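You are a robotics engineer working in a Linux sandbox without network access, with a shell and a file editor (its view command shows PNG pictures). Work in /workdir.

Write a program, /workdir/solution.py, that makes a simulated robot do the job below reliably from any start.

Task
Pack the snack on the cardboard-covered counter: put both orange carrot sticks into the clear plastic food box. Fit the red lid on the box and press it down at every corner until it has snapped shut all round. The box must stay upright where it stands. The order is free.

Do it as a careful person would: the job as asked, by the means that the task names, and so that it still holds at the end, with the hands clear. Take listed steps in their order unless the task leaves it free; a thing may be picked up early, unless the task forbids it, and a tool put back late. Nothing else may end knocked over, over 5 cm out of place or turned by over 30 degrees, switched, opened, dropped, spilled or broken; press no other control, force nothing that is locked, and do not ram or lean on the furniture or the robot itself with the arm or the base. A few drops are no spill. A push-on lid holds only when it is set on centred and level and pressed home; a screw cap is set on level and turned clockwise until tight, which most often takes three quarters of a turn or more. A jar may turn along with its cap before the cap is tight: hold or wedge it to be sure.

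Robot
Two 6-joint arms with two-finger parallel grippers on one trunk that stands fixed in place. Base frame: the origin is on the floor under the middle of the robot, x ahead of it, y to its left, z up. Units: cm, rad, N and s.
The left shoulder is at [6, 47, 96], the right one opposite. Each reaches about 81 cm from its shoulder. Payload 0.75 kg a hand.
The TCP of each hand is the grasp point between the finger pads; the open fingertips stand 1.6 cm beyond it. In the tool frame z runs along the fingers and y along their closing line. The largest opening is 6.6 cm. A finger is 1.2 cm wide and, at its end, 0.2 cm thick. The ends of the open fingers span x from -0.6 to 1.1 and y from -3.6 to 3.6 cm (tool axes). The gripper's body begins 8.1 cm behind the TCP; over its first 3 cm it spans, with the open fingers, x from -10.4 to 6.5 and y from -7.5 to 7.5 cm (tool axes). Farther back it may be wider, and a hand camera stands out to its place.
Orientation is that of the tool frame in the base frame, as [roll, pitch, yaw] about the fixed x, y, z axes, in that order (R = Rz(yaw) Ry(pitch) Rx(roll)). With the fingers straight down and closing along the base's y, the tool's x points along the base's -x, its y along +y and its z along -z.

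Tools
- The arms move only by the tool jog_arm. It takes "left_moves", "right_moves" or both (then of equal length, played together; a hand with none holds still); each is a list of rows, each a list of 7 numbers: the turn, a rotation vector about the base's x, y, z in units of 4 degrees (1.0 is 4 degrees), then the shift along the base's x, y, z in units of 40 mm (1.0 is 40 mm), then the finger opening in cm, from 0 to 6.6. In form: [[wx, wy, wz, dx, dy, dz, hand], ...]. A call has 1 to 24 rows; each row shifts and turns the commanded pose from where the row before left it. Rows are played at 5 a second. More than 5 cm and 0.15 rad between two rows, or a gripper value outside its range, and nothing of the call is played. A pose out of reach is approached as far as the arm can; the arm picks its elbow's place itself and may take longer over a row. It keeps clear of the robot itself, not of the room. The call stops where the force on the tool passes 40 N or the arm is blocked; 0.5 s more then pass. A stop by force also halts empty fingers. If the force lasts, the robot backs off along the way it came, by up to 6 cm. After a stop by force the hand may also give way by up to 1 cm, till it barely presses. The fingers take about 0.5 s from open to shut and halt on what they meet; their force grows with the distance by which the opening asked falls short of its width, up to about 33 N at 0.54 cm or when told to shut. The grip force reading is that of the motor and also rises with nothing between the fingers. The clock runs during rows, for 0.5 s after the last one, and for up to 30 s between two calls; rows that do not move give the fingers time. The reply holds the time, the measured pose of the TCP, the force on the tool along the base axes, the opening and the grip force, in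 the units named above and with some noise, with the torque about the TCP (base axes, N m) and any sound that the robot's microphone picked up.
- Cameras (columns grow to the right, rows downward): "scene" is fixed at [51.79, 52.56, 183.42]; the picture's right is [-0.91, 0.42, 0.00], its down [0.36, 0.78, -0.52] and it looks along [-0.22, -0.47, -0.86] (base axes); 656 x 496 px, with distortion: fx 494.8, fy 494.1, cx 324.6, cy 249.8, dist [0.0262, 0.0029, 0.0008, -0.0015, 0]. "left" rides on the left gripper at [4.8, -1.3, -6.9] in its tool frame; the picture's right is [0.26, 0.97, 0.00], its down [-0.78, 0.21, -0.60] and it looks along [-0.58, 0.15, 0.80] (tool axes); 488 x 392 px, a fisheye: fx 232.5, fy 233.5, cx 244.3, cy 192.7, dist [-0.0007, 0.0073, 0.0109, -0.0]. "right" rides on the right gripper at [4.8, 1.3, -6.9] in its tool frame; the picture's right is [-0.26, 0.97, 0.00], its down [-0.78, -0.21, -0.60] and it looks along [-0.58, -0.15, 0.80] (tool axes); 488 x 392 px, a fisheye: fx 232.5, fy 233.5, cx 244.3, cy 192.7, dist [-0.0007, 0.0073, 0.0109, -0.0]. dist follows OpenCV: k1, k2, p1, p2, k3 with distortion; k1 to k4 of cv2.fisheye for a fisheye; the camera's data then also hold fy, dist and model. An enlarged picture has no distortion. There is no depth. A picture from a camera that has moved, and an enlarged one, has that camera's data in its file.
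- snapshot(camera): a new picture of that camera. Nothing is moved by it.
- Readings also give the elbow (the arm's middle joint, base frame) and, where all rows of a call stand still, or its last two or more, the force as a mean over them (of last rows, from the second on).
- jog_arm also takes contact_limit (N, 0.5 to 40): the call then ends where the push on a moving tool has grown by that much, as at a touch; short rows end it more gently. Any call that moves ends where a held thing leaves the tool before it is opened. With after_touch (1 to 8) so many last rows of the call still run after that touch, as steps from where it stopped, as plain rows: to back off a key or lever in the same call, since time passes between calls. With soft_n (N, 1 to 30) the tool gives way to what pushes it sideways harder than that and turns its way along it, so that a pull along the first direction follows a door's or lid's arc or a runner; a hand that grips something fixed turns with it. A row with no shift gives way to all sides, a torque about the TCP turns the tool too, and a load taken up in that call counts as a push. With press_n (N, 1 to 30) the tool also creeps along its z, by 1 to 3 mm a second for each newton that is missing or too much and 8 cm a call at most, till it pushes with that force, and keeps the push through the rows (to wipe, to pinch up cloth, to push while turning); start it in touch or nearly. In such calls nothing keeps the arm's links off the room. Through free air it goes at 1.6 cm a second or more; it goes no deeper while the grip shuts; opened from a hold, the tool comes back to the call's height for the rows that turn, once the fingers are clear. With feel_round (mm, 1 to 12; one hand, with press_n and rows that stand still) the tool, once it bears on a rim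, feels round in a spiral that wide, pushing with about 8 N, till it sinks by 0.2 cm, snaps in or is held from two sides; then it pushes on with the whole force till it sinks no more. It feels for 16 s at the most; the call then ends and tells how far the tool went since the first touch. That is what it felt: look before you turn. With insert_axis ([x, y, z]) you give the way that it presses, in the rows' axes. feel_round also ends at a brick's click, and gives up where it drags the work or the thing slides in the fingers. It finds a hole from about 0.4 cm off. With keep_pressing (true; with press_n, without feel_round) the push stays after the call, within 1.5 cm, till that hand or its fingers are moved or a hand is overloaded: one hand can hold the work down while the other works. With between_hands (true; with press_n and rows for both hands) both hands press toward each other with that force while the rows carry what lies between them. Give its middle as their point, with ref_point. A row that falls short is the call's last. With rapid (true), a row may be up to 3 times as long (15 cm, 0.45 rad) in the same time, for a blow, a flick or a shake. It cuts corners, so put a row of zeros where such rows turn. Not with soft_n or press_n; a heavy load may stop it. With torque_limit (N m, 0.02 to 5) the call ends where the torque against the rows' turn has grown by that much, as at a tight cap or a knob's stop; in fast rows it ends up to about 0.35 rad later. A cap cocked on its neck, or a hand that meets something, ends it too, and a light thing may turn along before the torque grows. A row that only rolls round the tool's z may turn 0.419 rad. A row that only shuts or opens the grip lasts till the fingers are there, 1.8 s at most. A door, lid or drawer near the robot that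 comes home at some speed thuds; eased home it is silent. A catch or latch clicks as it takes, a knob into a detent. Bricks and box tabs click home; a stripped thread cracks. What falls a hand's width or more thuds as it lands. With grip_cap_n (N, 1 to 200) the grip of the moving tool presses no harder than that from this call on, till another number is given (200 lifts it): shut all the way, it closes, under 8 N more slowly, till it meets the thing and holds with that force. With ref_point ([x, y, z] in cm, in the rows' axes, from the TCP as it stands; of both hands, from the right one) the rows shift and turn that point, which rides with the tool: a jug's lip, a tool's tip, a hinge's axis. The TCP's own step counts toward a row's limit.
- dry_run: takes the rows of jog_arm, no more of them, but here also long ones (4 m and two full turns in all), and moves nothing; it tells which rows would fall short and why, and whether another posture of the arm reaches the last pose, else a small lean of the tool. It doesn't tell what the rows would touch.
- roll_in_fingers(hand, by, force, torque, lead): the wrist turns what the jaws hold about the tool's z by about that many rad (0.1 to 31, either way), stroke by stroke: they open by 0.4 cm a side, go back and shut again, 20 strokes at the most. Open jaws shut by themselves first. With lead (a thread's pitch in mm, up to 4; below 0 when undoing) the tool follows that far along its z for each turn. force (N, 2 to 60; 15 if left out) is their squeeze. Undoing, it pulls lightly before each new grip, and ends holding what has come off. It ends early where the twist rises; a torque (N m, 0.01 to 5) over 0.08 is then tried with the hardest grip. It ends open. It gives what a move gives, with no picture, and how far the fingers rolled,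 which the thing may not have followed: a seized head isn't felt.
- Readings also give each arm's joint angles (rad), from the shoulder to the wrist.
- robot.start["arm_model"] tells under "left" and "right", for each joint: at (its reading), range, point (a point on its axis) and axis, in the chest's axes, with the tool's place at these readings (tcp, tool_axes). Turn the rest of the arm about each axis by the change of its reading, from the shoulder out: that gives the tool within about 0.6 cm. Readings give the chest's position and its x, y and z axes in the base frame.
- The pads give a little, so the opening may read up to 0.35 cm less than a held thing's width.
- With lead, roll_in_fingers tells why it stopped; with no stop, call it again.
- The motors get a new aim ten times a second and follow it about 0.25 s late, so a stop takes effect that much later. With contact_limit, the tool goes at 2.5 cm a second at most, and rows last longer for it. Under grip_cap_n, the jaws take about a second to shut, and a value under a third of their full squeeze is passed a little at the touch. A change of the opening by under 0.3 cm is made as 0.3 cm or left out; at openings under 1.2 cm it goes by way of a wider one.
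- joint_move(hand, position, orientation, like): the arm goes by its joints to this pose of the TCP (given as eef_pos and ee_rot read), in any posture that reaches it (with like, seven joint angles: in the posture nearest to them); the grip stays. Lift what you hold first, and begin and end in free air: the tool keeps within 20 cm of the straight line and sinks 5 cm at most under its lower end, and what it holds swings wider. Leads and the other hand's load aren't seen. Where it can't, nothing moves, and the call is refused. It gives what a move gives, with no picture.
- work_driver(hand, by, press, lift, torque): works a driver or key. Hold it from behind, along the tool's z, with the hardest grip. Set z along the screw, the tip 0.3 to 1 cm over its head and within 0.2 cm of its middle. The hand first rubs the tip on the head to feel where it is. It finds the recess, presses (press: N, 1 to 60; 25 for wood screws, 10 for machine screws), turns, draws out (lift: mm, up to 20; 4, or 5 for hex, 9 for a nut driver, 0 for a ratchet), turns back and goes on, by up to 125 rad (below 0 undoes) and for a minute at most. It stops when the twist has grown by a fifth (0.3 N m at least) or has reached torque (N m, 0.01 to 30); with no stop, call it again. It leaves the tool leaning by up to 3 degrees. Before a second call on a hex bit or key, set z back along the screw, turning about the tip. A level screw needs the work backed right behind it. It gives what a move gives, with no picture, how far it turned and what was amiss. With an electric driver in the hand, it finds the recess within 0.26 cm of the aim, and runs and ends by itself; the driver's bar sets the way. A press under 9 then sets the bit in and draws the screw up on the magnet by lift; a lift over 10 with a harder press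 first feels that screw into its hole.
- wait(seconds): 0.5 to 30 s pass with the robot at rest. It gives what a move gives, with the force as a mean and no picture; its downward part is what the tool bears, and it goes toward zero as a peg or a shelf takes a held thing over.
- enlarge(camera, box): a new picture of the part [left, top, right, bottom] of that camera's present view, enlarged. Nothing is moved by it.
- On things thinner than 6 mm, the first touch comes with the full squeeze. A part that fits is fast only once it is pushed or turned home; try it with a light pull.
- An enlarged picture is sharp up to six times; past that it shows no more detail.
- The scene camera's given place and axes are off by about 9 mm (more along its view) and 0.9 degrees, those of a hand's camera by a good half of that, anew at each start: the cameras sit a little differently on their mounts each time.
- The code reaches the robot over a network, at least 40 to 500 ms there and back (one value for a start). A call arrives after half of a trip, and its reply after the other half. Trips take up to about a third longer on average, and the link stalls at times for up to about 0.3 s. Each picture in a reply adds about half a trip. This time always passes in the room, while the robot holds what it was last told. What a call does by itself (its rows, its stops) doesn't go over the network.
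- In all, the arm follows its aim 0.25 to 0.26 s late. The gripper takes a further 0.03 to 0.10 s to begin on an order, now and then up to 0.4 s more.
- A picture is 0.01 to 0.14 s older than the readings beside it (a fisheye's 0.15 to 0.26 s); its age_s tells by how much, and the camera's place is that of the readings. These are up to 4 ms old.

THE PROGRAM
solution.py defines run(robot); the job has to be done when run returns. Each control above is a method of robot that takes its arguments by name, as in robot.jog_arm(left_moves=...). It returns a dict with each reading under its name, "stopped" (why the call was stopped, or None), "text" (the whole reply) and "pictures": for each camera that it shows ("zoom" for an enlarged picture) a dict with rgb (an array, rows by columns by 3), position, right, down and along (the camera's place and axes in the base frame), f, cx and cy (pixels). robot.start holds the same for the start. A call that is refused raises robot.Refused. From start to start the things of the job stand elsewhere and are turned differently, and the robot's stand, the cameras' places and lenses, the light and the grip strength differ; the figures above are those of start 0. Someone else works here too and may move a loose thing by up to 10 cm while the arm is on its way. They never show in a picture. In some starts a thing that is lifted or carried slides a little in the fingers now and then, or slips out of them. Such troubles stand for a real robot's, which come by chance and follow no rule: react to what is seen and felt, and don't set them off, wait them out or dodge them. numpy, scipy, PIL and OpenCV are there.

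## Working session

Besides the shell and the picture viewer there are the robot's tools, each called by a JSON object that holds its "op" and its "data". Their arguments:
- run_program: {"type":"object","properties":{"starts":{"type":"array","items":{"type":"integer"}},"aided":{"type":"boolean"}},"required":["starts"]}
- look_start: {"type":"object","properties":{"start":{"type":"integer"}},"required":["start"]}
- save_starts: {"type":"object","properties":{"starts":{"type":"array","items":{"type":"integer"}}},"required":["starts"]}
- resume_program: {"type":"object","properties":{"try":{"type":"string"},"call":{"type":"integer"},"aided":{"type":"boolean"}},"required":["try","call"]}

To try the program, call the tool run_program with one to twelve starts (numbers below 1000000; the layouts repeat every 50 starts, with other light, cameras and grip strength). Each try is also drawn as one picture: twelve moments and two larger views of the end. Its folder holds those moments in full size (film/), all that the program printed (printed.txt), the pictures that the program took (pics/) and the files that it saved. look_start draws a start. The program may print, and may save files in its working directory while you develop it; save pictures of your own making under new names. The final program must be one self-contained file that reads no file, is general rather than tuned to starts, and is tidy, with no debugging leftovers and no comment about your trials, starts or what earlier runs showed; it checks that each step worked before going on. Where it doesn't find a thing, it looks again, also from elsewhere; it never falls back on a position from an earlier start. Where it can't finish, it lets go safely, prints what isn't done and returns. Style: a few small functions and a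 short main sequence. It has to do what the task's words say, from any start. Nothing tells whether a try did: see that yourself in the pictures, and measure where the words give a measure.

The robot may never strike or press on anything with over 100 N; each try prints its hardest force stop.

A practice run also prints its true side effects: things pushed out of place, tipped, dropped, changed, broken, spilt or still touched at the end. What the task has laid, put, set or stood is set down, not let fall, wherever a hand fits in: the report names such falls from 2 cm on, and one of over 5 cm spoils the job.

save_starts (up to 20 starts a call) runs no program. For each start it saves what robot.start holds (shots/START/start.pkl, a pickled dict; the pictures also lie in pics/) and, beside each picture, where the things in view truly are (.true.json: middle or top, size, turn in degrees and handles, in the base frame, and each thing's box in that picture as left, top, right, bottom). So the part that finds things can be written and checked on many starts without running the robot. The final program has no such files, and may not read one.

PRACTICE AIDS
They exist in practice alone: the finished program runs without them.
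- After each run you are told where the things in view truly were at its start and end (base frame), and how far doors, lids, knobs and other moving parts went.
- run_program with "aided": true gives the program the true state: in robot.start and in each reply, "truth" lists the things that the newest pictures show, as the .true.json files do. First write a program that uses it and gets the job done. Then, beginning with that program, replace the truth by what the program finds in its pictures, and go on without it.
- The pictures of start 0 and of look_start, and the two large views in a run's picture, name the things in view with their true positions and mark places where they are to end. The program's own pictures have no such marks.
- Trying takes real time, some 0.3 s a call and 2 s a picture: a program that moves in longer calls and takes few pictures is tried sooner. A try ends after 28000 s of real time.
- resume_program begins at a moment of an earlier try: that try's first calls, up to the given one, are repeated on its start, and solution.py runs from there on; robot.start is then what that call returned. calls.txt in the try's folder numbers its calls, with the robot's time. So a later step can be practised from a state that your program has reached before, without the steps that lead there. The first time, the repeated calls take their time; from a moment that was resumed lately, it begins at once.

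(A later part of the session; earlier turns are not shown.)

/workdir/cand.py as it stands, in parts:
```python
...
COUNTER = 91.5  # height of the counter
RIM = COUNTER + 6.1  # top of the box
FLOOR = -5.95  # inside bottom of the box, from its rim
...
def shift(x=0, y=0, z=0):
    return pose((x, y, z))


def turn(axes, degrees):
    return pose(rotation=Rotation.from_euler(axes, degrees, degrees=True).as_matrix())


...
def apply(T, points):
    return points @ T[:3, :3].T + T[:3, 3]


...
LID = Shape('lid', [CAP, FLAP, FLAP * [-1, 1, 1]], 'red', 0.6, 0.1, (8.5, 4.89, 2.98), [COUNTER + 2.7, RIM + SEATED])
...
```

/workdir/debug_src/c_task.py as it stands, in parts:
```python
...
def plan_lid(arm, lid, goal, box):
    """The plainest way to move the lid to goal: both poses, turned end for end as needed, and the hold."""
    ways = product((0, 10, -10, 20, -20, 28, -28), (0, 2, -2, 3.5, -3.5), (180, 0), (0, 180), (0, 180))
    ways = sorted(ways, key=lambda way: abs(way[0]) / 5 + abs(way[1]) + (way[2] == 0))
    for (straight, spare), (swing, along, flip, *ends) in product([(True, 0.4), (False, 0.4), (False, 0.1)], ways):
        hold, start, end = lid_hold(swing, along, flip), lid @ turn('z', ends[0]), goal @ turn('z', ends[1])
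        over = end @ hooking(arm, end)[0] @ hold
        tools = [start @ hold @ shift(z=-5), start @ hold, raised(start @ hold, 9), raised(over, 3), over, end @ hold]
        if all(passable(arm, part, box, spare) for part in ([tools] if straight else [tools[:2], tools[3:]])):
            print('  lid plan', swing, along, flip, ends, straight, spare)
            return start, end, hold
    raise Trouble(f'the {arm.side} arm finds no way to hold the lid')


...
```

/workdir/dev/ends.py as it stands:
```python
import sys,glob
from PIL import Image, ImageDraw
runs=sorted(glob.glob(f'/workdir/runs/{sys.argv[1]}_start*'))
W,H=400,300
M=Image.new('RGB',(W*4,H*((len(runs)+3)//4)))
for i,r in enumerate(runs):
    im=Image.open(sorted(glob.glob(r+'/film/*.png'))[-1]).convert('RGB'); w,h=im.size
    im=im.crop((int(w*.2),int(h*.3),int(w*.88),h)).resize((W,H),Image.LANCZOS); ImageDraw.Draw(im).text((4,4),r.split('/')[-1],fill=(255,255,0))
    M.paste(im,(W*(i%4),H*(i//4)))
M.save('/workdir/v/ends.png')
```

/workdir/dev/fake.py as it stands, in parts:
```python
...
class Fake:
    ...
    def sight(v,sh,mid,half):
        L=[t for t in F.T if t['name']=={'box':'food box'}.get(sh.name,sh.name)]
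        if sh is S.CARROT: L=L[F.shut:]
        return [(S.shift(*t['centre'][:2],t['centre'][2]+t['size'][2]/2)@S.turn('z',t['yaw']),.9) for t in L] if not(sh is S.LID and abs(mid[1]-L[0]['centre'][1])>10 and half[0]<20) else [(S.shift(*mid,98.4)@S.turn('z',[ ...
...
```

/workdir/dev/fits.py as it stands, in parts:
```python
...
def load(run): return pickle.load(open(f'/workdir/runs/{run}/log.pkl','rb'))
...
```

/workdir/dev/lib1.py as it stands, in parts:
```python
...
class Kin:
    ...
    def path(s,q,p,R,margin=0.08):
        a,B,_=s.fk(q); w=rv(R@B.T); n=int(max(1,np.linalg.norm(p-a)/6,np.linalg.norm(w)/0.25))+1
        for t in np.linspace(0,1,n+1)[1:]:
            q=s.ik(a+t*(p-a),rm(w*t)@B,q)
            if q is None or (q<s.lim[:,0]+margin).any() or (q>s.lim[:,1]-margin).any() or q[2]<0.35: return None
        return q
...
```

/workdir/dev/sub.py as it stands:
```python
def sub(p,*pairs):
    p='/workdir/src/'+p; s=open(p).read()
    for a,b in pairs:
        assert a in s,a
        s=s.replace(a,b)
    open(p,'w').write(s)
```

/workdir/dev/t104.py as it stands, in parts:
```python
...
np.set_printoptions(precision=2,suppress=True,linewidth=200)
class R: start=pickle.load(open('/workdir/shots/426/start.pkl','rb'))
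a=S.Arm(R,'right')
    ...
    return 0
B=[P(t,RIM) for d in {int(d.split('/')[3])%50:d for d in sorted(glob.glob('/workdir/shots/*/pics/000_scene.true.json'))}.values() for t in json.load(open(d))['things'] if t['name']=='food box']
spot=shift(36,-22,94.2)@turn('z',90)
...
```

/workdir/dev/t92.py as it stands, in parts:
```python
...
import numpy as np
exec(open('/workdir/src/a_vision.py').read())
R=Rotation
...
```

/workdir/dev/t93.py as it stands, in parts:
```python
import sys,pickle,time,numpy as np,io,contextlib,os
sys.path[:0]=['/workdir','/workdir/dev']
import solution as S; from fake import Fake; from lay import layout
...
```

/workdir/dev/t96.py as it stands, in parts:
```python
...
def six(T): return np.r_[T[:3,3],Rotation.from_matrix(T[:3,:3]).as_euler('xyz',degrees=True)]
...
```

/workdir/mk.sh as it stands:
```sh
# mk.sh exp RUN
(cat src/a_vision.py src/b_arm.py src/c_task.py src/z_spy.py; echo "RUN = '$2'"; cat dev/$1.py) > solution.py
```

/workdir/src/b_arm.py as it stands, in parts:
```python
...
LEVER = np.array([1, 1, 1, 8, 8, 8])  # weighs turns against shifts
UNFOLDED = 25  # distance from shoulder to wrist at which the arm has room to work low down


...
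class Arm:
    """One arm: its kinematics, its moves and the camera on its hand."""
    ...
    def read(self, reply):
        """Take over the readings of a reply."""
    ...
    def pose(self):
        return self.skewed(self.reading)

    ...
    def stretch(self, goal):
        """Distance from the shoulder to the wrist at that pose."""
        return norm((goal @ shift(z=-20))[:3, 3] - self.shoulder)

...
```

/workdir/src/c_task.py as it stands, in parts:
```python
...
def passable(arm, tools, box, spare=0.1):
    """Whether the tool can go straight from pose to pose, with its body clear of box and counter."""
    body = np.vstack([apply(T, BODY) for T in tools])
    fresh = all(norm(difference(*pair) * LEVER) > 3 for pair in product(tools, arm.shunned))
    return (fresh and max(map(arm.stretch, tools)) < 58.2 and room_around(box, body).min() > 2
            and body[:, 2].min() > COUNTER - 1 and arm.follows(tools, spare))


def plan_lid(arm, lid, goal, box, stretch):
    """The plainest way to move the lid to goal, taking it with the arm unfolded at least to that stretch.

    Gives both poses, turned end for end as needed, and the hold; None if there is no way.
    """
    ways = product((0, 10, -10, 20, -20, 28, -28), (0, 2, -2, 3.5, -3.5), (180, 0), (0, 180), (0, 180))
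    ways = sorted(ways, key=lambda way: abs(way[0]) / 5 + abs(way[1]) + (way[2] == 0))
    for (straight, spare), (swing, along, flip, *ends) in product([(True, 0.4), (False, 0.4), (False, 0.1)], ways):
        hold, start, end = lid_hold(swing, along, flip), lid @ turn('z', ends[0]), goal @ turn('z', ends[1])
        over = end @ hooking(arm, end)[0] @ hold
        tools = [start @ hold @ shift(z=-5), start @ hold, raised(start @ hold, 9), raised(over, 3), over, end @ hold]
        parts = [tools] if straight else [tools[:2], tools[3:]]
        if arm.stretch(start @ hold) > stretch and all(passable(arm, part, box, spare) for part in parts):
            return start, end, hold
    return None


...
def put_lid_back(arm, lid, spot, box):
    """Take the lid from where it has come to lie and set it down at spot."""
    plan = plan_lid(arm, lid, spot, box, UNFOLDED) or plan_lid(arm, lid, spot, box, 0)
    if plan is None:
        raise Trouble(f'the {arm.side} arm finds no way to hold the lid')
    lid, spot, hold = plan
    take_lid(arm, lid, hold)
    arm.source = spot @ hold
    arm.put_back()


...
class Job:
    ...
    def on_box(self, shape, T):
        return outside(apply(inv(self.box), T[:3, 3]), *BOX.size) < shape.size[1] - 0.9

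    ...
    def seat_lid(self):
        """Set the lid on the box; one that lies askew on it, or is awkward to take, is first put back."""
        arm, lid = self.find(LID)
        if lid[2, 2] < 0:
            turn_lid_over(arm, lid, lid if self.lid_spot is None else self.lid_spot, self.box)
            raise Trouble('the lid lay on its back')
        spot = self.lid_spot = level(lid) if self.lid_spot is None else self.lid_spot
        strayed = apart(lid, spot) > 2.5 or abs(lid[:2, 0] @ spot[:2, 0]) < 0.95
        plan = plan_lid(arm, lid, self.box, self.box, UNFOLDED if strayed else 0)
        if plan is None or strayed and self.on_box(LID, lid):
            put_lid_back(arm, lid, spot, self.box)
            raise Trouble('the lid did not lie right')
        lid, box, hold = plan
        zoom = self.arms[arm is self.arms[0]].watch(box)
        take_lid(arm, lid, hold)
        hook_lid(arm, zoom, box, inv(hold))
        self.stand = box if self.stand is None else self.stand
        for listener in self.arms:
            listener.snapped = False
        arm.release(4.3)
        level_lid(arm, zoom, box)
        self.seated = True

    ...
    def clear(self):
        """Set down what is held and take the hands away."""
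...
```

View /workdir/v/a.png

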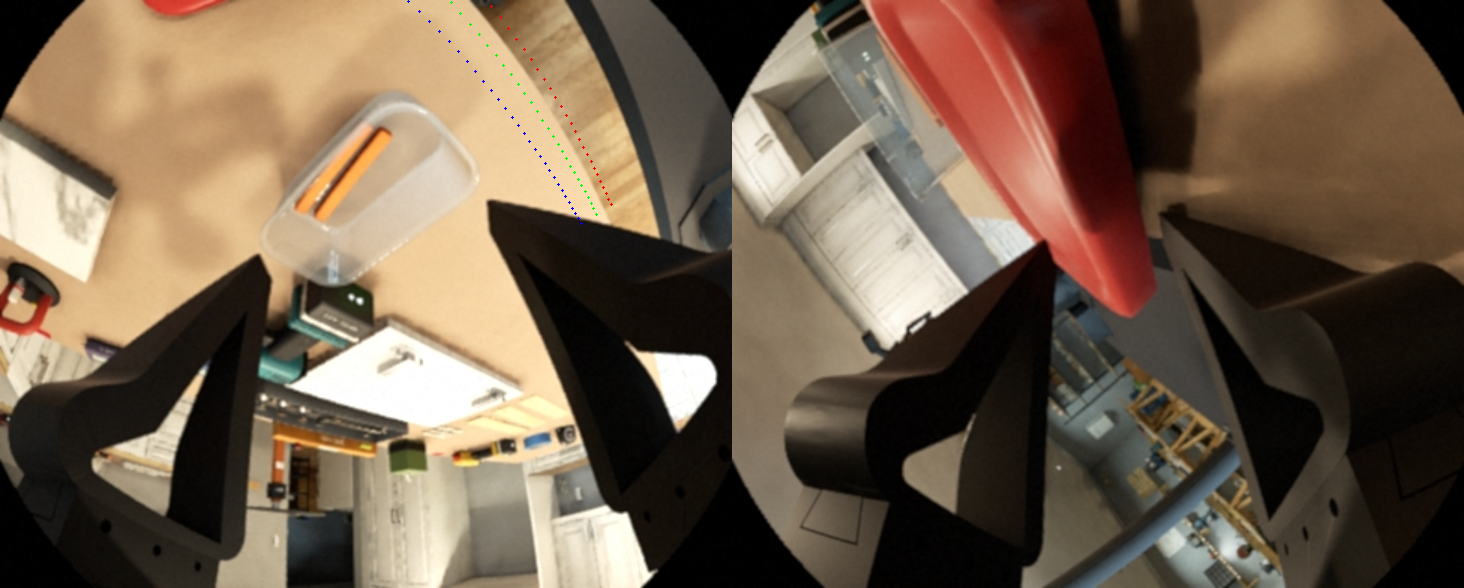

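```bash
cd /workdir/dev; cat > /tmp/e4.py <<'EOF'
import sys; sys.path.insert(0,'/workdir/dev')
from sub import sub
sub('c_task.py',
('''def plan_lid(arm, lid, goal, box, stretch):
    """The plainest way to move the lid to goal, taking it with the arm unfolded at least to that stretch.

    Gives both poses, turned end for end as needed, and the hold; None if there is no way.
    """
    ways = product((0, 10, -10, 20, -20, 28, -28), (0, 2, -2, 3.5, -3.5), (180, 0), (0, 180), (0, 180))
    ways = sorted(ways, key=lambda way: abs(way[0]) / 5 + abs(way[1]) + (way[2] == 0))
''','''def plan_lid(arm, lid, goal, box, strayed):
    """The plainest way to move the lid to goal, if any: both poses, turned end for end as needed, and the hold.

    A lid that has strayed may hang over the counter's edge, and then leaves no room for a finger near that edge.
    """
    def cost(way):
        swing, along, flip, end, _ = way
        inland = apply(lid @ turn('z', end), np.array([along, -LID.size[1], 0]))[0] - EDGE
        return abs(swing) / 5 + abs(along) + (flip == 0) + 2.5 * strayed * max(0, 6 - inland)

    ways = product((0, 10, -10, 20, -20, 28, -28), (0, 2, -2, 3.5, -3.5), (180, 0), (0, 180), (0, 180))
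    ways = sorted(ways, key=cost)
'''),
('''        parts = [tools] if straight else [tools[:2], tools[3:]]
        if arm.stretch(start @ hold) > stretch and all(passable(arm, part, box, spare) for part in parts):
''','''        if all(passable(arm, part, box, spare) for part in ([tools] if straight else [tools[:2], tools[3:]])):
'''),
('''    plan = plan_lid(arm, lid, spot, box, UNFOLDED) or plan_lid(arm, lid, spot, box, 0)
''','''    plan = plan_lid(arm, lid, spot, box, strayed=True)
'''),
('UNFOLDED if strayed else 0','strayed'))
sub('b_arm.py',('''UNFOLDED = 25  # distance from shoulder to wrist at which the arm has room to work low down
''',''))
sub('a_vision.py',('''RIM = COUNTER + 6.1''','''EDGE = 29  # x of its near edge
RIM = COUNTER + 6.1'''))
EOF
python3 /tmp/e4.py; cd ..; cat src/a_vision.py src/b_arm.py src/c_task.py > solution.py; cp solution.py cand.py; cp solution.py final_v4.py; awk 'length>120' solution.py; grep -c UNFOLDED solution.py; python3 dev/fake.py 0 | tail -2
cd dev; cat > t106.py <<'EOF'
import sys,pickle,glob,json; sys.path.insert(0,'/workdir'); sys.path.insert(0,'.')
import numpy as np, solution as S, final_v3 as O, fake
from t96 import six
class R: start=pickle.load(open('/workdir/shots/426/start.pkl','rb'))
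a,o=S.Arm(R,'right'),O.Arm(R,'right'); box=S.shift(43.9,-2.4,S.RIM)@S.turn('z',179); spot=S.shift(36,-22,94.2)@S.turn('z',90)
for lid in (S.shift(33.6,-20.4,93.9)@S.turn('z',-33), S.shift(31.7,-20,94)@S.turn('z',147)):
    a.shunned.clear()
    for k in range(4):
        p=S.plan_lid(a,lid,box,box,True); via=p is None
        p=p or S.plan_lid(a,lid,spot,box,True)
        if p is None: print('none'); break
        print('via spot' if via else 'direct',six(p[2]),(p[0]@p[2])[:3,3]); a.shunned.append(p[0]@p[2])
a.shunned.clear(); P=lambda t,z:S.shift(*t['centre'][:2],z)@S.turn('z',t['yaw']); same=[]
for d in sorted(glob.glob('/workdir/shots/*/pics/000_scene.true.json'))[::6]:
    th={t['name']:t for t in json.load(open(d))['things']}
    if 'lid' in th and 'food box' in th:
        l,b=P(th['lid'],94.2),P(th['food box'],S.RIM); same.append(np.allclose(S.plan_lid(a,l,b,b,False),O.plan_lid(o,l,b,b)))
print('first attempts unchanged',sum(same),len(same))
# exercise the put-back branch
F=fake.Fake(0); F.shut=2; S.fit=lambda v,sh,g,r,d=0:(g,1.); A=S.Arm(F,'right')
S.put_lid_back(A,S.shift(38,-16,94.2)@S.turn('z',60),spot,box); print('put back',A.source,A.shunned,A.pose[:3,3])
EOF
timeout 60 python3 t106.py
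```

```text
0
Done: both carrot sticks are in the box, and the lid has snapped shut.
2 3.4080073833465576
direct [   4.     -5.09   -0.14  127.      0.   -180.  ] [ 34.18 -26.84  93.76]
direct [   0.5    -5.09   -0.14  127.      0.   -180.  ] [ 31.25 -24.94  93.76]
direct [  -0.99   -5.01   -0.2   125.3   -11.88 -163.79] [ 30.04 -24.06  93.7 ]
direct [  -3.     -5.09   -0.14  127.      0.   -180.  ] [ 28.31 -23.03  93.76]
direct [   4.     -5.09   -0.14  127.      0.   -180.  ] [ 32.28 -26.44  93.86]
direct [   0.5    -5.09   -0.14  127.      0.   -180.  ] [ 29.35 -24.54  93.86]
direct [  -0.99   -5.01   -0.2   125.3   -11.88 -163.79] [ 28.14 -23.66  93.8 ]
direct [  -3.     -5.09   -0.14  127.      0.   -180.  ] [ 26.41 -22.63  93.86]
first attempts unchanged 14 14
put back None [] [ 26.86 -19.46  98.56]
```

```bash
cd /workdir/dev; python3 - <<'EOF'
from sub import sub
sub('c_task.py',("        if plan is None or strayed and self.on_box(LID, lid):\n","        if plan is None or (strayed and (arm.shunned or self.on_box(LID, lid))):\n"))
s=open('t106.py').read().replace("p=S.plan_lid(a,lid,box,box,True); via=p is None","p=None if a.shunned else S.plan_lid(a,lid,box,box,True); via=p is None"); open('t106.py','w').write(s)
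EOF
cd ..; cat src/a_vision.py src/b_arm.py src/c_task.py > solution.py; cp solution.py cand.py; cp solution.py final_v4.py; awk 'length>120' solution.py; python3 dev/fake.py 0 | tail -2; cd dev; timeout 60 python3 t106.py; diff ../final_v2.py ../solution.py | grep '^>'
```

```text
Done: both carrot sticks are in the box, and the lid has snapped shut.
2 3.1421146392822266
direct [   4.     -5.09   -0.14  127.      0.   -180.  ] [ 34.18 -26.84  93.76]
via spot [   2.49   -5.01   -0.2  -125.3   -11.88  -16.21] [ 32.96 -25.96  93.7 ]
via spot [  -1.01   -5.01   -0.2  -125.3   -11.88  -16.21] [ 30.03 -24.05  93.7 ]
via spot [  -4.27   -5.07   -0.16 -126.58   -6.     -8.02] [ 27.26 -22.33  93.74]
direct [   4.     -5.09   -0.14  127.      0.   -180.  ] [ 32.28 -26.44  93.86]
via spot [   2.49   -5.01   -0.2  -125.3   -11.88  -16.21] [ 31.06 -25.56  93.8 ]
via spot [  -1.01   -5.01   -0.2  -125.3   -11.88  -16.21] [ 28.13 -23.65  93.8 ]
via spot [  -4.27   -5.07   -0.16 -126.58   -6.     -8.02] [ 25.36 -21.93  93.84]
first attempts unchanged 14 14
put back None [] [ 26.86 -19.46  98.56]
> EDGE = 29  # x of its near edge
>         self.shunned = []  # poses of the tool that it has failed to get to
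>     def close_in(self, shape, T, tools, doubt):
>         reaches = [3, 1.2]  # a wide search can be drawn off by glare
>             view = self.look()
>             T, quality = max((fit(view, shape, T, reach, doubt) for reach in reaches), key=lambda result: result[1])
>             reaches, doubt = [0.6], np.multiply(doubt, 0.45)
>         doubt = (1, 1, 0.5, 2, 2, 3) if shape is CARROT else (1, 1, 1, 3, 3, 3)
>         self.close_in(shape, T, [hold @ shift(z=-gap) for gap in gaps], doubt)
>     def put_back(self):
>         self.set_down(self.source)
>         self.release(3.6)
> 
>     fresh = all(norm(difference(*pair) * LEVER) > 3 for pair in product(tools, arm.shunned))
>     return (fresh and max(map(arm.stretch, tools)) < 58.2 and room_around(box, body).min() > 2
> def plan_lid(arm, lid, goal, box, strayed):
>     """The plainest way to move the lid to goal, if any: both poses, turned end for end as needed, and the hold.
> 
>     A lid that has strayed may hang over the counter's edge, and then leaves no room for a finger near that edge.
>     """
>     def cost(way):
>         swing, along, flip, end, _ = way
>         inland = apply(lid @ turn('z', end), np.array([along, -LID.size[1], 0]))[0] - EDGE
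>         return abs(swing) / 5 + abs(along) + (flip == 0) + 2.5 * strayed * max(0, 6 - inland)
> 
>     ways = sorted(ways, key=cost)
>     return None
> def see_box_below(arm, box, tool):
>     """Measure the partly hidden box from above a pose of the tool in it, from higher up if need be."""
>     arm.travel(box @ raised(tool, 9))
>     for height in (9, 14):
>         arm.settle(box @ raised(tool, height), within=0.3, corrections=1)
>         view = arm.look()
>         sight = (box - view.pose)[:3, 3]
>         guesses = box, shift(*sight * (RIM - box[2, 3]) / sight[2]) @ box
>         fits = [fit(view, BOX, guess, 1.1, (0.5, 0.5, 0.15, 0.5, 0.5, 0.7)) for guess in guesses]
>         for seen, quality in sorted(fits, key=lambda result: -result[1]):
>             if quality > 0.23 and abs(seen[2, 3] - RIM) < 1.2:  # a fit to an inner outline shows by a wrong height
>                 return seen
>     arm.settle(see_box_below(arm, box, laid @ hold) @ laid @ hold)
>     """Grip the lid and lift it; a hold that the hand does not get to is not planned again."""
>     arm.shunned.append(lid @ hold)
>     arm.shunned.pop()
> def put_lid_back(arm, lid, spot, box):
>     """Take the lid from where it has come to lie and set it down at spot."""
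>     plan = plan_lid(arm, lid, spot, box, strayed=True)
>     if plan is None:
>         raise Trouble(f'the {arm.side} arm finds no way to hold the lid')
>     lid, spot, hold = plan
>     take_lid(arm, lid, hold)
>     arm.source = spot @ hold
>     arm.put_back()
> 
> 
>     tools = [raised(inv(lid) @ above, height) for height in (0, -3.9)]
>     lid = arm.close_in(LID, lid, tools, (1, 1, 0.25, 1.5, 1.5, 3))
>         self.lid_spot = None  # where the lid was first found on the counter
>         """Set the lid on the box; one that lies askew on it, or is awkward to take, is first put back."""
>         spot = self.lid_spot = level(lid) if self.lid_spot is None else self.lid_spot
>         strayed = apart(lid, spot) > 2.5 or abs(lid[:2, 0] @ spot[:2, 0]) < 0.95
>         plan = plan_lid(arm, lid, self.box, self.box, strayed)
>         if plan is None or (strayed and (arm.shunned or self.on_box(LID, lid))):
>             put_lid_back(arm, lid, spot, self.box)
>             raise Trouble('the lid did not lie right')
>         lid, box, hold = plan
>                     arm.put_back()
>     def persist(self, step, tries=12):
```

{"op": "run_program", "data": {"starts": [526,520,513,527,516,522,539,533,546,549], "aided": false}}

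```text
start 526: the program ran to its end; ended at 675 s after 333 calls; force stops 0; side effects: food box/cap on the floor; picture: runs/062_start526/film.png
truly, at the start (base frame, cm): carrot stick middle [36.8, 14.4, 92.0], turned 46.0 degrees; food box middle [44.5, -3.7, 94.5], turned -177.0 degrees; carrot stick middle [39.1, 27.6, 92.0], turned -116.0 degrees; lid middle [36.0, -22.0, 93.3], turned -90.0 degrees; battery pack middle [56.9, 6.0, 94.1], turned -90.0 degrees; right door hinge middle [61.8, 21.0, 93.8], slid to -0.0 (shut 0.0, open 0.8)
truly, at the end (base frame, cm): carrot stick middle [45.2, -5.3, 93.5], turned -3.0 degrees; food box middle [44.5, -3.9, 94.5], turned 178.0 degrees; carrot stick middle [45.7, -5.8, 92.4], turned -178.0 degrees; countertop sample middle [43.0, -63.5, 94.5], turned -90.0 degrees; countertop sample middle [42.9, -63.6, 92.5], turned -93.0 degrees; countertop sample middle [43.1, -76.1, 94.5], turned -90.0 degrees
truly, parts that move: right door hinge slides from 0 (shut) to 8 (open) mm: -0 at the start, -0 to -0 on the way, -0 at the end; cordless driver trigger slides from 0 (shut) to 8 (open) mm: -0 at the start, -0 to -0 on the way, -0 at the end; driver bit turns from 0 (shut) to 360 (open) degrees: -0 at the start, -0 to -0 on the way, -0 at the end; outer right hinge screw slides from 0 (shut) to 12 (open) mm: 0 at the start, 0 to 0 on the way, 0 at the end; inner right hinge screw slides from 0 (shut) to 12 (open) mm: 0 at the start, 0 to 0 on the way, 0 at the end; left door hinge slides from 0 (shut) to 8 (open) mm: -0 at the start, -0 to -0 on the way, -0 at the end; inner left hinge screw slides from 0 (shut) to 12 (open) mm: 0 at the start, 0 to 0 on the way, 0 at the end; outer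 left hinge screw slides from 0 (shut) to 12 (open) mm: 0 at the start, 0 to 0 on the way, 0 at the end
A step has failed: the lid is not held properly.
A step has failed: no lid is found.
A step has failed: no lid is found.
A step has failed: no lid is found.
A step has failed: no lid is found.
A step has failed: no lid is found.
A step has failed: no lid is found.
A step has failed: no lid is found.
A step has failed: no lid is found.
A step has failed: no lid is found.
A step has failed: no lid is found.
A step has failed: no lid is found.
Not done: the lid is not shut on the box.

start 520: the program ran to its end; ended at 352 s after 217 calls; force stops 0; side effects: none; picture: runs/062_start520/film.png
truly, at the start (base frame, cm): carrot stick middle [46.9, 25.9, 92.0], turned -146.0 degrees; food box middle [45.3, 4.3, 94.5], turned -123.0 degrees; carrot stick middle [37.6, 23.6, 92.0], turned -72.0 degrees; lid middle [36.0, -22.0, 93.3], turned -90.0 degrees; battery pack middle [56.9, 6.0, 94.1], turned -90.0 degrees; outer right hinge screw middle [59.7, 18.6, 94.6], slid to 0.0 (shut 0.0, open 1.2); inner right hinge screw middle [59.7, 23.4, 94.6], slid to 0.0 (shut 0.0, open 1.2); right door hinge middle [61.8, 21.0, 93.8], slid to -0.0 (shut 0.0, open 0.8)
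truly, at the end (base frame, cm): carrot stick middle [46.0, 4.2, 92.4], turned 57.0 degrees; food box middle [45.0, 5.0, 94.5], turned -122.0 degrees; carrot stick middle [44.3, 5.0, 92.5], turned -118.0 degrees; countertop sample middle [43.0, -63.5, 94.5], turned -90.0 degrees; countertop sample middle [42.9, -63.6, 92.5], turned -93.0 degrees; countertop sample middle [43.1, -76.1, 94.5], turned -90.0 degrees; countertop sample middle [43.0, -76.2, 92.5], turned -87.0 degrees; outer left hinge screw middle [59.7, 49.4, 94.6], slid to 0.0 (shut 0.0, open 1.2); inner left hinge screw middle [59.7, 44.6, 94.6], slid to 0.0 (shut 0.0, open 1.2)
truly, parts that move: outer right hinge screw slides from 0 (shut) to 12 (open) mm: 0 at the start, 0 to 0 on the way, 0 at the end; inner right hinge screw slides from 0 (shut) to 12 (open) mm: 0 at the start, 0 to 0 on the way, 0 at the end; right door hinge slides from 0 (shut) to 8 (open) mm: -0 at the start, -0 to -0 on the way, -0 at the end; outer left hinge screw slides from 0 (shut) to 12 (open) mm: 0 at the start, 0 to 0 on the way, 0 at the end; inner left hinge screw slides from 0 (shut) to 12 (open) mm: 0 at the start, 0 to 0 on the way, 0 at the end; cordless driver trigger slides from 0 (shut) to 8 (open) mm: -0 at the start, -0 to -0 on the way, -0 at the end; driver bit turns from 0 (shut) to 360 (open) degrees: -0 at the start, -0 to -0 on the way, -0 at the end; driver direction switch turns from 0 (shut) to 50 (open) degrees: 0 at the start, 0 to 0 on the way, 0 at the end
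Done: both carrot sticks are in the box, and the lid has snapped shut.

start 513: the program ran to its end; ended at 493 s after 301 calls; force stops 0; side effects: none; picture: runs/062_start513/film.png
truly, at the start (base frame, cm): carrot stick middle [45.1, 15.4, 92.0], turned 32.0 degrees; food box middle [47.5, -9.7, 94.5], turned -20.0 degrees; carrot stick middle [44.2, 24.9, 92.0], turned 99.0 degrees; lid middle [41.0, -27.0, 93.3], turned -90.0 degrees; battery pack middle [61.9, 1.0, 94.1], turned -90.0 degrees
truly, at the end (base frame, cm): carrot stick middle [48.4, -10.7, 92.4], turned -18.0 degrees; food box middle [48.1, -10.9, 94.5], turned -17.0 degrees; carrot stick middle [48.1, -11.1, 93.5], turned 163.0 degrees; countertop sample middle [48.0, -68.5, 94.5], turned -90.0 degrees; countertop sample middle [48.0, -68.6, 92.5], turned -92.0 degrees
truly, parts that move: cordless driver trigger slides from 0 (shut) to 8 (open) mm: -0 at the start, -0 to -0 on the way, -0 at the end; driver bit turns from 0 (shut) to 360 (open) degrees: -0 at the start, -0 to -0 on the way, -0 at the end; right door hinge slides from 0 (shut) to 8 (open) mm: -0 at the start, -0 to -0 on the way, -0 at the end; outer right hinge screw slides from 0 (shut) to 12 (open) mm: 0 at the start, 0 to 0 on the way, 0 at the end; inner right hinge screw slides from 0 (shut) to 12 (open) mm: 0 at the start, 0 to 0 on the way, 0 at the end; inner left hinge screw slides from 0 (shut) to 12 (open) mm: 0 at the start, 0 to 0 on the way, 0 at the end; left door hinge slides from 0 (shut) to 8 (open) mm: -0 at the start, -0 to -0 on the way, -0 at the end; outer left hinge screw slides from 0 (shut) to 12 (open) mm: 0 at the start, 0 to 0 on the way, 0 at the end
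Done: both carrot sticks are in the box, and the lid has snapped shut.

start 527: the program ran to its end; ended at 338 s after 221 calls; force stops 0; side effects: none; picture: runs/062_start527/film.png
truly, at the start (base frame, cm): carrot stick middle [50.7, 9.7, 92.0], turned -35.0 degrees; food box middle [48.0, -3.7, 94.5], turned -95.0 degrees; carrot stick middle [47.3, 24.0, 92.0], turned 85.0 degrees; lid middle [36.0, -27.0, 93.3], turned -90.0 degrees; battery pack middle [56.9, 1.0, 94.1], turned -90.0 degrees; outer right hinge screw middle [59.7, 13.6, 94.6], slid to 0.0 (shut 0.0, open 1.2); inner right hinge screw middle [59.7, 18.4, 94.6], slid to 0.0 (shut 0.0, open 1.2); right door hinge middle [61.8, 16.0, 93.8], slid to -0.0 (shut 0.0, open 0.8)
truly, at the end (base frame, cm): carrot stick middle [49.4, -2.8, 92.4], turned -97.0 degrees; food box middle [47.7, -1.8, 94.5], turned -86.0 degrees; carrot stick middle [49.5, -3.0, 93.5], turned 84.0 degrees; countertop sample middle [43.0, -68.5, 94.5], turned -90.0 degrees; countertop sample middle [42.9, -68.6, 92.5], turned -93.0 degrees
truly, parts that move: outer right hinge screw slides from 0 (shut) to 12 (open) mm: 0 at the start, 0 to 0 on the way, 0 at the end; inner right hinge screw slides from 0 (shut) to 12 (open) mm: 0 at the start, 0 to 0 on the way, 0 at the end; right door hinge slides from 0 (shut) to 8 (open) mm: -0 at the start, -0 to -0 on the way, -0 at the end; cordless driver trigger slides from 0 (shut) to 8 (open) mm: -0 at the start, -0 to -0 on the way, -0 at the end; driver bit turns from 0 (shut) to 360 (open) degrees: -0 at the start, -0 to -0 on the way, -0 at the end; driver direction switch turns from 0 (shut) to 50 (open) degrees: 0 at the start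, 0 to 0 on the way, 0 at the end; left door hinge slides from 0 (shut) to 8 (open) mm: -0 at the start, -0 to -0 on the way, -0 at the end; inner left hinge screw slides from 0 (shut) to 12 (open) mm: 0 at the start, 0 to 0 on the way, 0 at the end
Done: both carrot sticks are in the box, and the lid has snapped shut.

start 516: the program ran to its end; ended at 385 s after 233 calls; force stops 0; side effects: none; picture: runs/062_start516/film.png
truly, at the start (base frame, cm): carrot stick middle [41.3, 4.7, 92.0], turned -65.0 degrees; food box middle [33.5, -7.8, 94.5], turned -168.0 degrees; carrot stick middle [35.6, 29.6, 92.0], turned 42.0 degrees; lid middle [31.0, -27.0, 93.3], turned -90.0 degrees; left door hinge middle [56.8, 42.0, 93.8], slid to -0.0 (shut 0.0, open 0.8); battery pack middle [51.9, 1.0, 94.1], turned -90.0 degrees; inner right hinge screw middle [54.7, 18.4, 94.6], slid to 0.0 (shut 0.0, open 1.2); outer right hinge screw middle [54.7, 13.6, 94.6], slid to 0.0 (shut 0.0, open 1.2); marked template strip middle [55.0, 73.0, 91.6], turned -90.0 degrees; cordless driver trigger middle [63.1, -1.8, 94.1], slid to -0.0 (shut 0.0, open 0.8)
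truly, at the end (base frame, cm): carrot stick middle [33.3, -9.6, 92.4], turned 12.0 degrees; food box middle [32.6, -7.5, 94.5], turned -167.0 degrees; carrot stick middle [31.5, -8.7, 92.4], turned -168.0 degrees; countertop sample middle [38.0, -68.5, 94.5], turned -90.0 degrees; countertop sample middle [38.0, -68.6, 92.5], turned -92.0 degrees; left door hinge middle [56.8, 42.0, 93.8], slid to -0.0 (shut 0.0, open 0.8); countertop sample middle [38.1, -81.1, 94.5], turned -90.0 degrees; lid middle [32.6, -7.5, 97.4], turned -168.0 degrees; countertop sample middle [38.1, -81.2, 92.5], turned -87.0 degrees
truly, parts that move: left door hinge slides from 0 (shut) to 8 (open) mm: -0 at the start, -0 to -0 on the way, -0 at the end; inner right hinge screw slides from 0 (shut) to 12 (open) mm: 0 at the start, 0 to 0 on the way, 0 at the end; outer right hinge screw slides from 0 (shut) to 12 (open) mm: 0 at the start, 0 to 0 on the way, 0 at the end; cordless driver trigger slides from 0 (shut) to 8 (open) mm: -0 at the start, -0 to -0 on the way, -0 at the end; driver bit turns from 0 (shut) to 360 (open) degrees: -0 at the start, -0 to -0 on the way, -0 at the end; right door hinge slides from 0 (shut) to 8 (open) mm: -0 at the start, -0 to -0 on the way, -0 at the end; driver direction switch turns from 0 (shut) to 50 (open) degrees: 0 at the start, 0 to 0 on the way, 0 at the end; inner left hinge screw slides from 0 (shut) to 12 (open) mm: 0 at the start, 0 to 0 on the way, 0 at the end
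Done: both carrot sticks are in the box, and the lid has snapped shut.

start 522: the program ran to its end; ended at 375 s after 227 calls; force stops 0; side effects: none; picture: runs/062_start522/film.png
truly, at the start (base frame, cm): carrot stick middle [54.7, 32.1, 92.0], turned 29.0 degrees; food box middle [43.9, -2.2, 94.5], turned 45.0 degrees; carrot stick middle [51.0, 10.6, 92.0], turned -20.0 degrees; lid middle [41.0, -22.0, 93.3], turned -90.0 degrees; battery pack middle [61.9, 6.0, 94.1], turned -90.0 degrees; outer right hinge screw middle [64.7, 18.6, 94.6], slid to 0.0 (shut 0.0, open 1.2)
truly, at the end (base frame, cm): carrot stick middle [45.0, -2.9, 92.4], turned -136.0 degrees; food box middle [43.5, -0.8, 94.5], turned 47.0 degrees; carrot stick middle [44.3, -1.9, 92.4], turned -136.0 degrees; countertop sample middle [48.0, -63.5, 94.5], turned -90.0 degrees; countertop sample middle [48.0, -63.6, 92.5], turned -92.0 degrees
truly, parts that move: outer right hinge screw slides from 0 (shut) to 12 (open) mm: 0 at the start, 0 to 0 on the way, 0 at the end; cordless driver trigger slides from 0 (shut) to 8 (open) mm: -0 at the start, -0 to -0 on the way, -0 at the end; driver bit turns from 0 (shut) to 360 (open) degrees: -0 at the start, -0 to -0 on the way, -0 at the end; inner right hinge screw slides from 0 (shut) to 12 (open) mm: 0 at the start, 0 to 0 on the way, 0 at the end; right door hinge slides from 0 (shut) to 8 (open) mm: -0 at the start, -0 to -0 on the way, -0 at the end; left door hinge slides from 0 (shut) to 8 (open) mm: -0 at the start, -0 to -0 on the way, -0 at the end; driver direction switch turns from 0 (shut) to 50 (open) degrees: 0 at the start, 0 to 0 on the way, 0 at the end; inner left hinge screw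 slides from 0 (shut) to 12 (open) mm: 0 at the start, 0 to 0 on the way, 0 at the end
Done: both carrot sticks are in the box, and the lid has snapped shut.

start 539: the program ran to its end; ended at 383 s after 231 calls; force stops 0; side effects: none; picture: runs/062_start539/film.png
truly, at the start (base frame, cm): carrot stick middle [46.2, 19.9, 92.0], turned 6.0 degrees; food box middle [44.9, 3.4, 94.5], turned 163.0 degrees; carrot stick middle [45.0, 31.4, 92.0], turned 100.0 degrees; countertop sample middle [48.0, -63.5, 94.5], turned -90.0 degrees; countertop sample middle [48.0, -63.6, 92.5], turned -92.0 degrees; lid middle [41.0, -22.0, 93.3], turned -90.0 degrees; countertop sample middle [48.1, -76.1, 94.5], turned -90.0 degrees; outer right hinge screw middle [64.7, 18.6, 94.6], slid to 0.0 (shut 0.0, open 1.2); battery pack middle [61.9, 6.0, 94.1], turned -90.0 degrees; countertop sample middle [48.1, -76.2, 92.5], turned -87.0 degrees; right door hinge middle [66.8, 21.0, 93.8], slid to -0.0 (shut 0.0, open 0.8)
truly, at the end (base frame, cm): carrot stick middle [45.4, 2.7, 93.5], turned -21.0 degrees; food box middle [45.3, 2.5, 94.5], turned 159.0 degrees; carrot stick middle [45.1, 2.7, 92.4], turned 158.0 degrees; countertop sample middle [48.0, -63.5, 94.5], turned -90.0 degrees; countertop sample middle [48.0, -63.6, 92.5], turned -92.0 degrees
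truly, parts that move: outer right hinge screw slides from 0 (shut) to 12 (open) mm: 0 at the start, 0 to 0 on the way, 0 at the end; right door hinge slides from 0 (shut) to 8 (open) mm: -0 at the start, -0 to -0 on the way, -0 at the end; cordless driver trigger slides from 0 (shut) to 8 (open) mm: -0 at the start, -0 to -0 on the way, -0 at the end; inner right hinge screw slides from 0 (shut) to 12 (open) mm: 0 at the start, 0 to 0 on the way, 0 at the end; inner left hinge screw slides from 0 (shut) to 12 (open) mm: 0 at the start, 0 to 0 on the way, 0 at the end; left door hinge slides from 0 (shut) to 8 (open) mm: -0 at the start, -0 to -0 on the way, -0 at the end; outer left hinge screw slides from 0 (shut) to 12 (open) mm: 0 at the start, 0 to 0 on the way, 0 at the end; driver bit turns from 0 (shut) to 360 (open) degrees: -0 at the start, -0 to -0 on the way, -0 at the end
Done: both carrot sticks are in the box, and the lid has snapped shut.

start 533: the program ran to its end; ended at 497 s after 264 calls; force stops 0; side effects: none; picture: runs/062_start533/film.png
truly, at the start (base frame, cm): carrot stick middle [34.9, 24.3, 92.0], turned 77.0 degrees; food box middle [48.0, -2.3, 94.5], turned -85.0 degrees; carrot stick middle [45.8, 19.5, 92.0], turned 155.0 degrees; lid middle [36.0, -22.0, 93.3], turned -90.0 degrees; battery pack middle [56.9, 6.0, 94.1], turned -90.0 degrees; outer right hinge screw middle [59.7, 18.6, 94.6], slid to 0.0 (shut 0.0, open 1.2); right door hinge middle [61.8, 21.0, 93.8], slid to -0.0 (shut 0.0, open 0.8)
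truly, at the end (base frame, cm): carrot stick middle [47.5, -1.6, 93.5], turned 92.0 degrees; food box middle [46.4, -2.1, 94.5], turned -85.0 degrees; carrot stick middle [47.5, -1.2, 92.4], turned -97.0 degrees; countertop sample middle [43.0, -63.5, 94.5], turned -90.0 degrees; countertop sample middle [42.9, -63.6, 92.5], turned -93.0 degrees; countertop sample middle [43.1, -76.1, 94.5], turned -90.0 degrees; countertop sample middle [43.0, -76.2, 92.5], turned -87.0 degrees
truly, parts that move: outer right hinge screw slides from 0 (shut) to 12 (open) mm: 0 at the start, 0 to 0 on the way, 0 at the end; right door hinge slides from 0 (shut) to 8 (open) mm: -0 at the start, -0 to -0 on the way, -0 at the end; cordless driver trigger slides from 0 (shut) to 8 (open) mm: -0 at the start, -0 to -0 on the way, -0 at the end; driver bit turns from 0 (shut) to 360 (open) degrees: -0 at the start, -0 to -0 on the way, -0 at the end; inner right hinge screw slides from 0 (shut) to 12 (open) mm: 0 at the start, 0 to 0 on the way, 0 at the end; outer left hinge screw slides from 0 (shut) to 12 (open) mm: 0 at the start, 0 to 0 on the way, 0 at the end; left door hinge slides from 0 (shut) to 8 (open) mm: -0 at the start, -0 to -0 on the way, -0 at the end; inner left hinge screw slides from 0 (shut) to 12 (open) mm: 0 at the start, 0 to 0 on the way, 0 at the end
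Done: both carrot sticks are in the box, and the lid has snapped shut.

start 546: the program ran to its end; ended at 388 s after 229 calls; force stops 0; side effects: none; picture: runs/062_start546/film.png
truly, at the start (base frame, cm): carrot stick middle [43.2, 32.0, 92.0], turned -175.0 degrees; food box middle [46.7, -0.6, 94.5], turned 179.0 degrees; carrot stick middle [38.2, 17.6, 92.0], turned 128.0 degrees; countertop sample middle [48.0, -58.5, 94.5], turned -90.0 degrees; countertop sample middle [48.0, -58.6, 92.5], turned -92.0 degrees; countertop sample middle [48.1, -71.1, 94.5], turned -90.0 degrees; countertop sample middle [48.1, -71.2, 92.5], turned -87.0 degrees; lid middle [41.0, -17.0, 93.3], turned -90.0 degrees; battery pack middle [61.9, 11.0, 94.1], turned -90.0 degrees; outer right hinge screw middle [64.7, 23.6, 94.6], slid to 0.0 (shut 0.0, open 1.2); inner right hinge screw middle [64.7, 28.4, 94.6], slid to 0.0 (shut 0.0, open 1.2); right door hinge middle [66.8, 26.0, 93.8], slid to -0.0 (shut 0.0, open 0.8)
truly, at the end (base frame, cm): carrot stick middle [46.1, -0.4, 92.5], turned -179.0 degrees; food box middle [46.4, -1.1, 94.5], turned 177.0 degrees; carrot stick middle [47.8, -2.6, 92.4], turned 179.0 degrees; countertop sample middle [48.0, -58.5, 94.5], turned -90.0 degrees; countertop sample middle [48.0, -58.6, 92.5], turned -92.0 degrees; countertop sample middle [48.1, -71.1, 94.5], turned -90.0 degrees; countertop sample middle [48.1, -71.2, 92.5], turned -87.0 degrees
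truly, parts that move: outer right hinge screw slides from 0 (shut) to 12 (open) mm: 0 at the start, 0 to 0 on the way, 0 at the end; inner right hinge screw slides from 0 (shut) to 12 (open) mm: 0 at the start, 0 to 0 on the way, 0 at the end; right door hinge slides from 0 (shut) to 8 (open) mm: -0 at the start, -0 to -0 on the way, -0 at the end; cordless driver trigger slides from 0 (shut) to 8 (open) mm: -0 at the start, -0 to -0 on the way, -0 at the end; driver bit turns from 0 (shut) to 360 (open) degrees: -0 at the start, -0 to -0 on the way, -0 at the end; inner left hinge screw slides from 0 (shut) to 12 (open) mm: 0 at the start, 0 to 0 on the way, 0 at the end; left door hinge slides from 0 (shut) to 8 (open) mm: -0 at the start, -0 to -0 on the way, -0 at the end; distance meter measure button slides from 0 (shut) to 3 (open) mm: -0 at the start, -0 to -0 on the way, -0 at the end
Done: both carrot sticks are in the box, and the lid has snapped shut.

start 549: the program ran to its end; ended at 418 s after 287 calls; force stops 0; side effects: none; picture: runs/062_start549/film.png
truly, at the start (base frame, cm): carrot stick middle [45.1, 39.2, 92.0], turned 138.0 degrees; food box middle [40.7, 3.5, 94.5], turned 108.0 degrees; carrot stick middle [32.1, 17.9, 92.0], turned -135.0 degrees; countertop sample middle [43.0, -58.5, 94.5], turned -90.0 degrees; countertop sample middle [43.0, -58.6, 92.5], turned -92.0 degrees; countertop sample middle [43.1, -71.1, 94.5], turned -90.0 degrees; countertop sample middle [43.1, -71.2, 92.5], turned -87.0 degrees; battery pack middle [56.9, 11.0, 94.1], turned -90.0 degrees; lid middle [36.0, -17.0, 93.3], turned -90.0 degrees; outer right hinge screw middle [59.7, 23.6, 94.6], slid to 0.0 (shut 0.0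, open 1.2); inner right hinge screw middle [59.7, 28.4, 94.6], slid to 0.0 (shut 0.0, open 1.2); right door hinge middle [61.8, 26.0, 93.8], slid to -0.0 (shut 0.0, open 0.8); quartz offcut middle [67.0, -49.0, 92.5], turned -87.0 degrees; countertop sample middle [43.1, -83.3, 94.5], turned -92.0 degrees
truly, at the end (base frame, cm): carrot stick middle [39.0, 4.7, 92.5], turned 99.0 degrees; food box middle [38.7, 4.0, 94.5], turned 102.0 degrees; carrot stick middle [39.0, 4.1, 93.6], turned -86.0 degrees; countertop sample middle [43.0, -58.5, 94.5], turned -90.0 degrees; countertop sample middle [43.0, -58.6, 92.5], turned -92.0 degrees; countertop sample middle [43.1, -71.1, 94.5], turned -90.0 degrees; countertop sample middle [43.1, -71.2, 92.5], turned -87.0 degrees
truly, parts that move: outer right hinge screw slides from 0 (shut) to 12 (open) mm: 0 at the start, 0 to 0 on the way, 0 at the end; inner right hinge screw slides from 0 (shut) to 12 (open) mm: 0 at the start, 0 to 0 on the way, 0 at the end; right door hinge slides from 0 (shut) to 8 (open) mm: -0 at the start, -0 to -0 on the way, -0 at the end; inner left hinge screw slides from 0 (shut) to 12 (open) mm: 0 at the start, 0 to 0 on the way, 0 at the end; cordless driver trigger slides from 0 (shut) to 8 (open) mm: -0 at the start, -0 to -0 on the way, -0 at the end; driver bit turns from 0 (shut) to 360 (open) degrees: -0 at the start, -0 to -0 on the way, -0 at the end; driver direction switch turns from 0 (shut) to 50 (open) degrees: 0 at the start, 0 to 0 on the way, 0 at the end; outer left hinge screw slides from 0 (shut) to 12 (open) mm: 0 at the start, 0 to 0 on the way, 0 at the end
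A step has failed: the lid has caught on the box.
Done: both carrot sticks are in the box, and the lid has snapped shut.
```

```bash
cd /workdir; python3 dev/ends.py 062; ls runs/062_start526/pics | grep png | sed -n 20,42p | tr '\n' ' '; echo; grep -n -A32 enlarge runs/062_start526/calls.txt | head -40 | tr '\n' ';'
```

```text
084_left.png 089_left.png 093_left.png 108_left.png 110_left.png 116_left.png 129_right.png 131_right.png 134_scene.png 137_right.png 141_left.png 143_left.png 144_zoom.png 153_right.png 160_right.png 166_right.png 179_scene.png 182_left.png 187_right.png 191_left.png 196_right.png 198_scene.png 201_left.png 
116:116 233.9 s enlarge;117-117 239.8 s jog_arm;118-118 241.9 s jog_arm;119-119 243.4 s jog_arm;120-120 244.5 s jog_arm;121-121 245.6 s jog_arm;122-122 246.9 s jog_arm;123-123 248.1 s wait;124-124 248.3 s snapshot;125-125 250.2 s jog_arm;126-126 251.6 s jog_arm;127-127 252.9 s jog_arm;128-128 254.2 s jog_arm;129-129 255.4 s wait;130-130 255.6 s snapshot;131-131 257.3 s jog_arm;132-132 258.6 s jog_arm;133-133 260.0 s jog_arm;134-134 261.4 s jog_arm;135-135 262.6 s wait;136-136 262.8 s snapshot;137-137 264.9 s jog_arm;138-138 266.2 s jog_arm;139-139 267.7 s jog_arm;140-140 269.0 s jog_arm;141-141 270.6 s jog_arm;142-142 272.2 s jog_arm;143-143 277.8 s jog_arm;144-144 279.4 s jog_arm;145-145 280.5 s jog_arm;146-146 285.3 s jog_arm;147-147 285.5 s snapshot;148-148 290.9 s jog_arm;
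```

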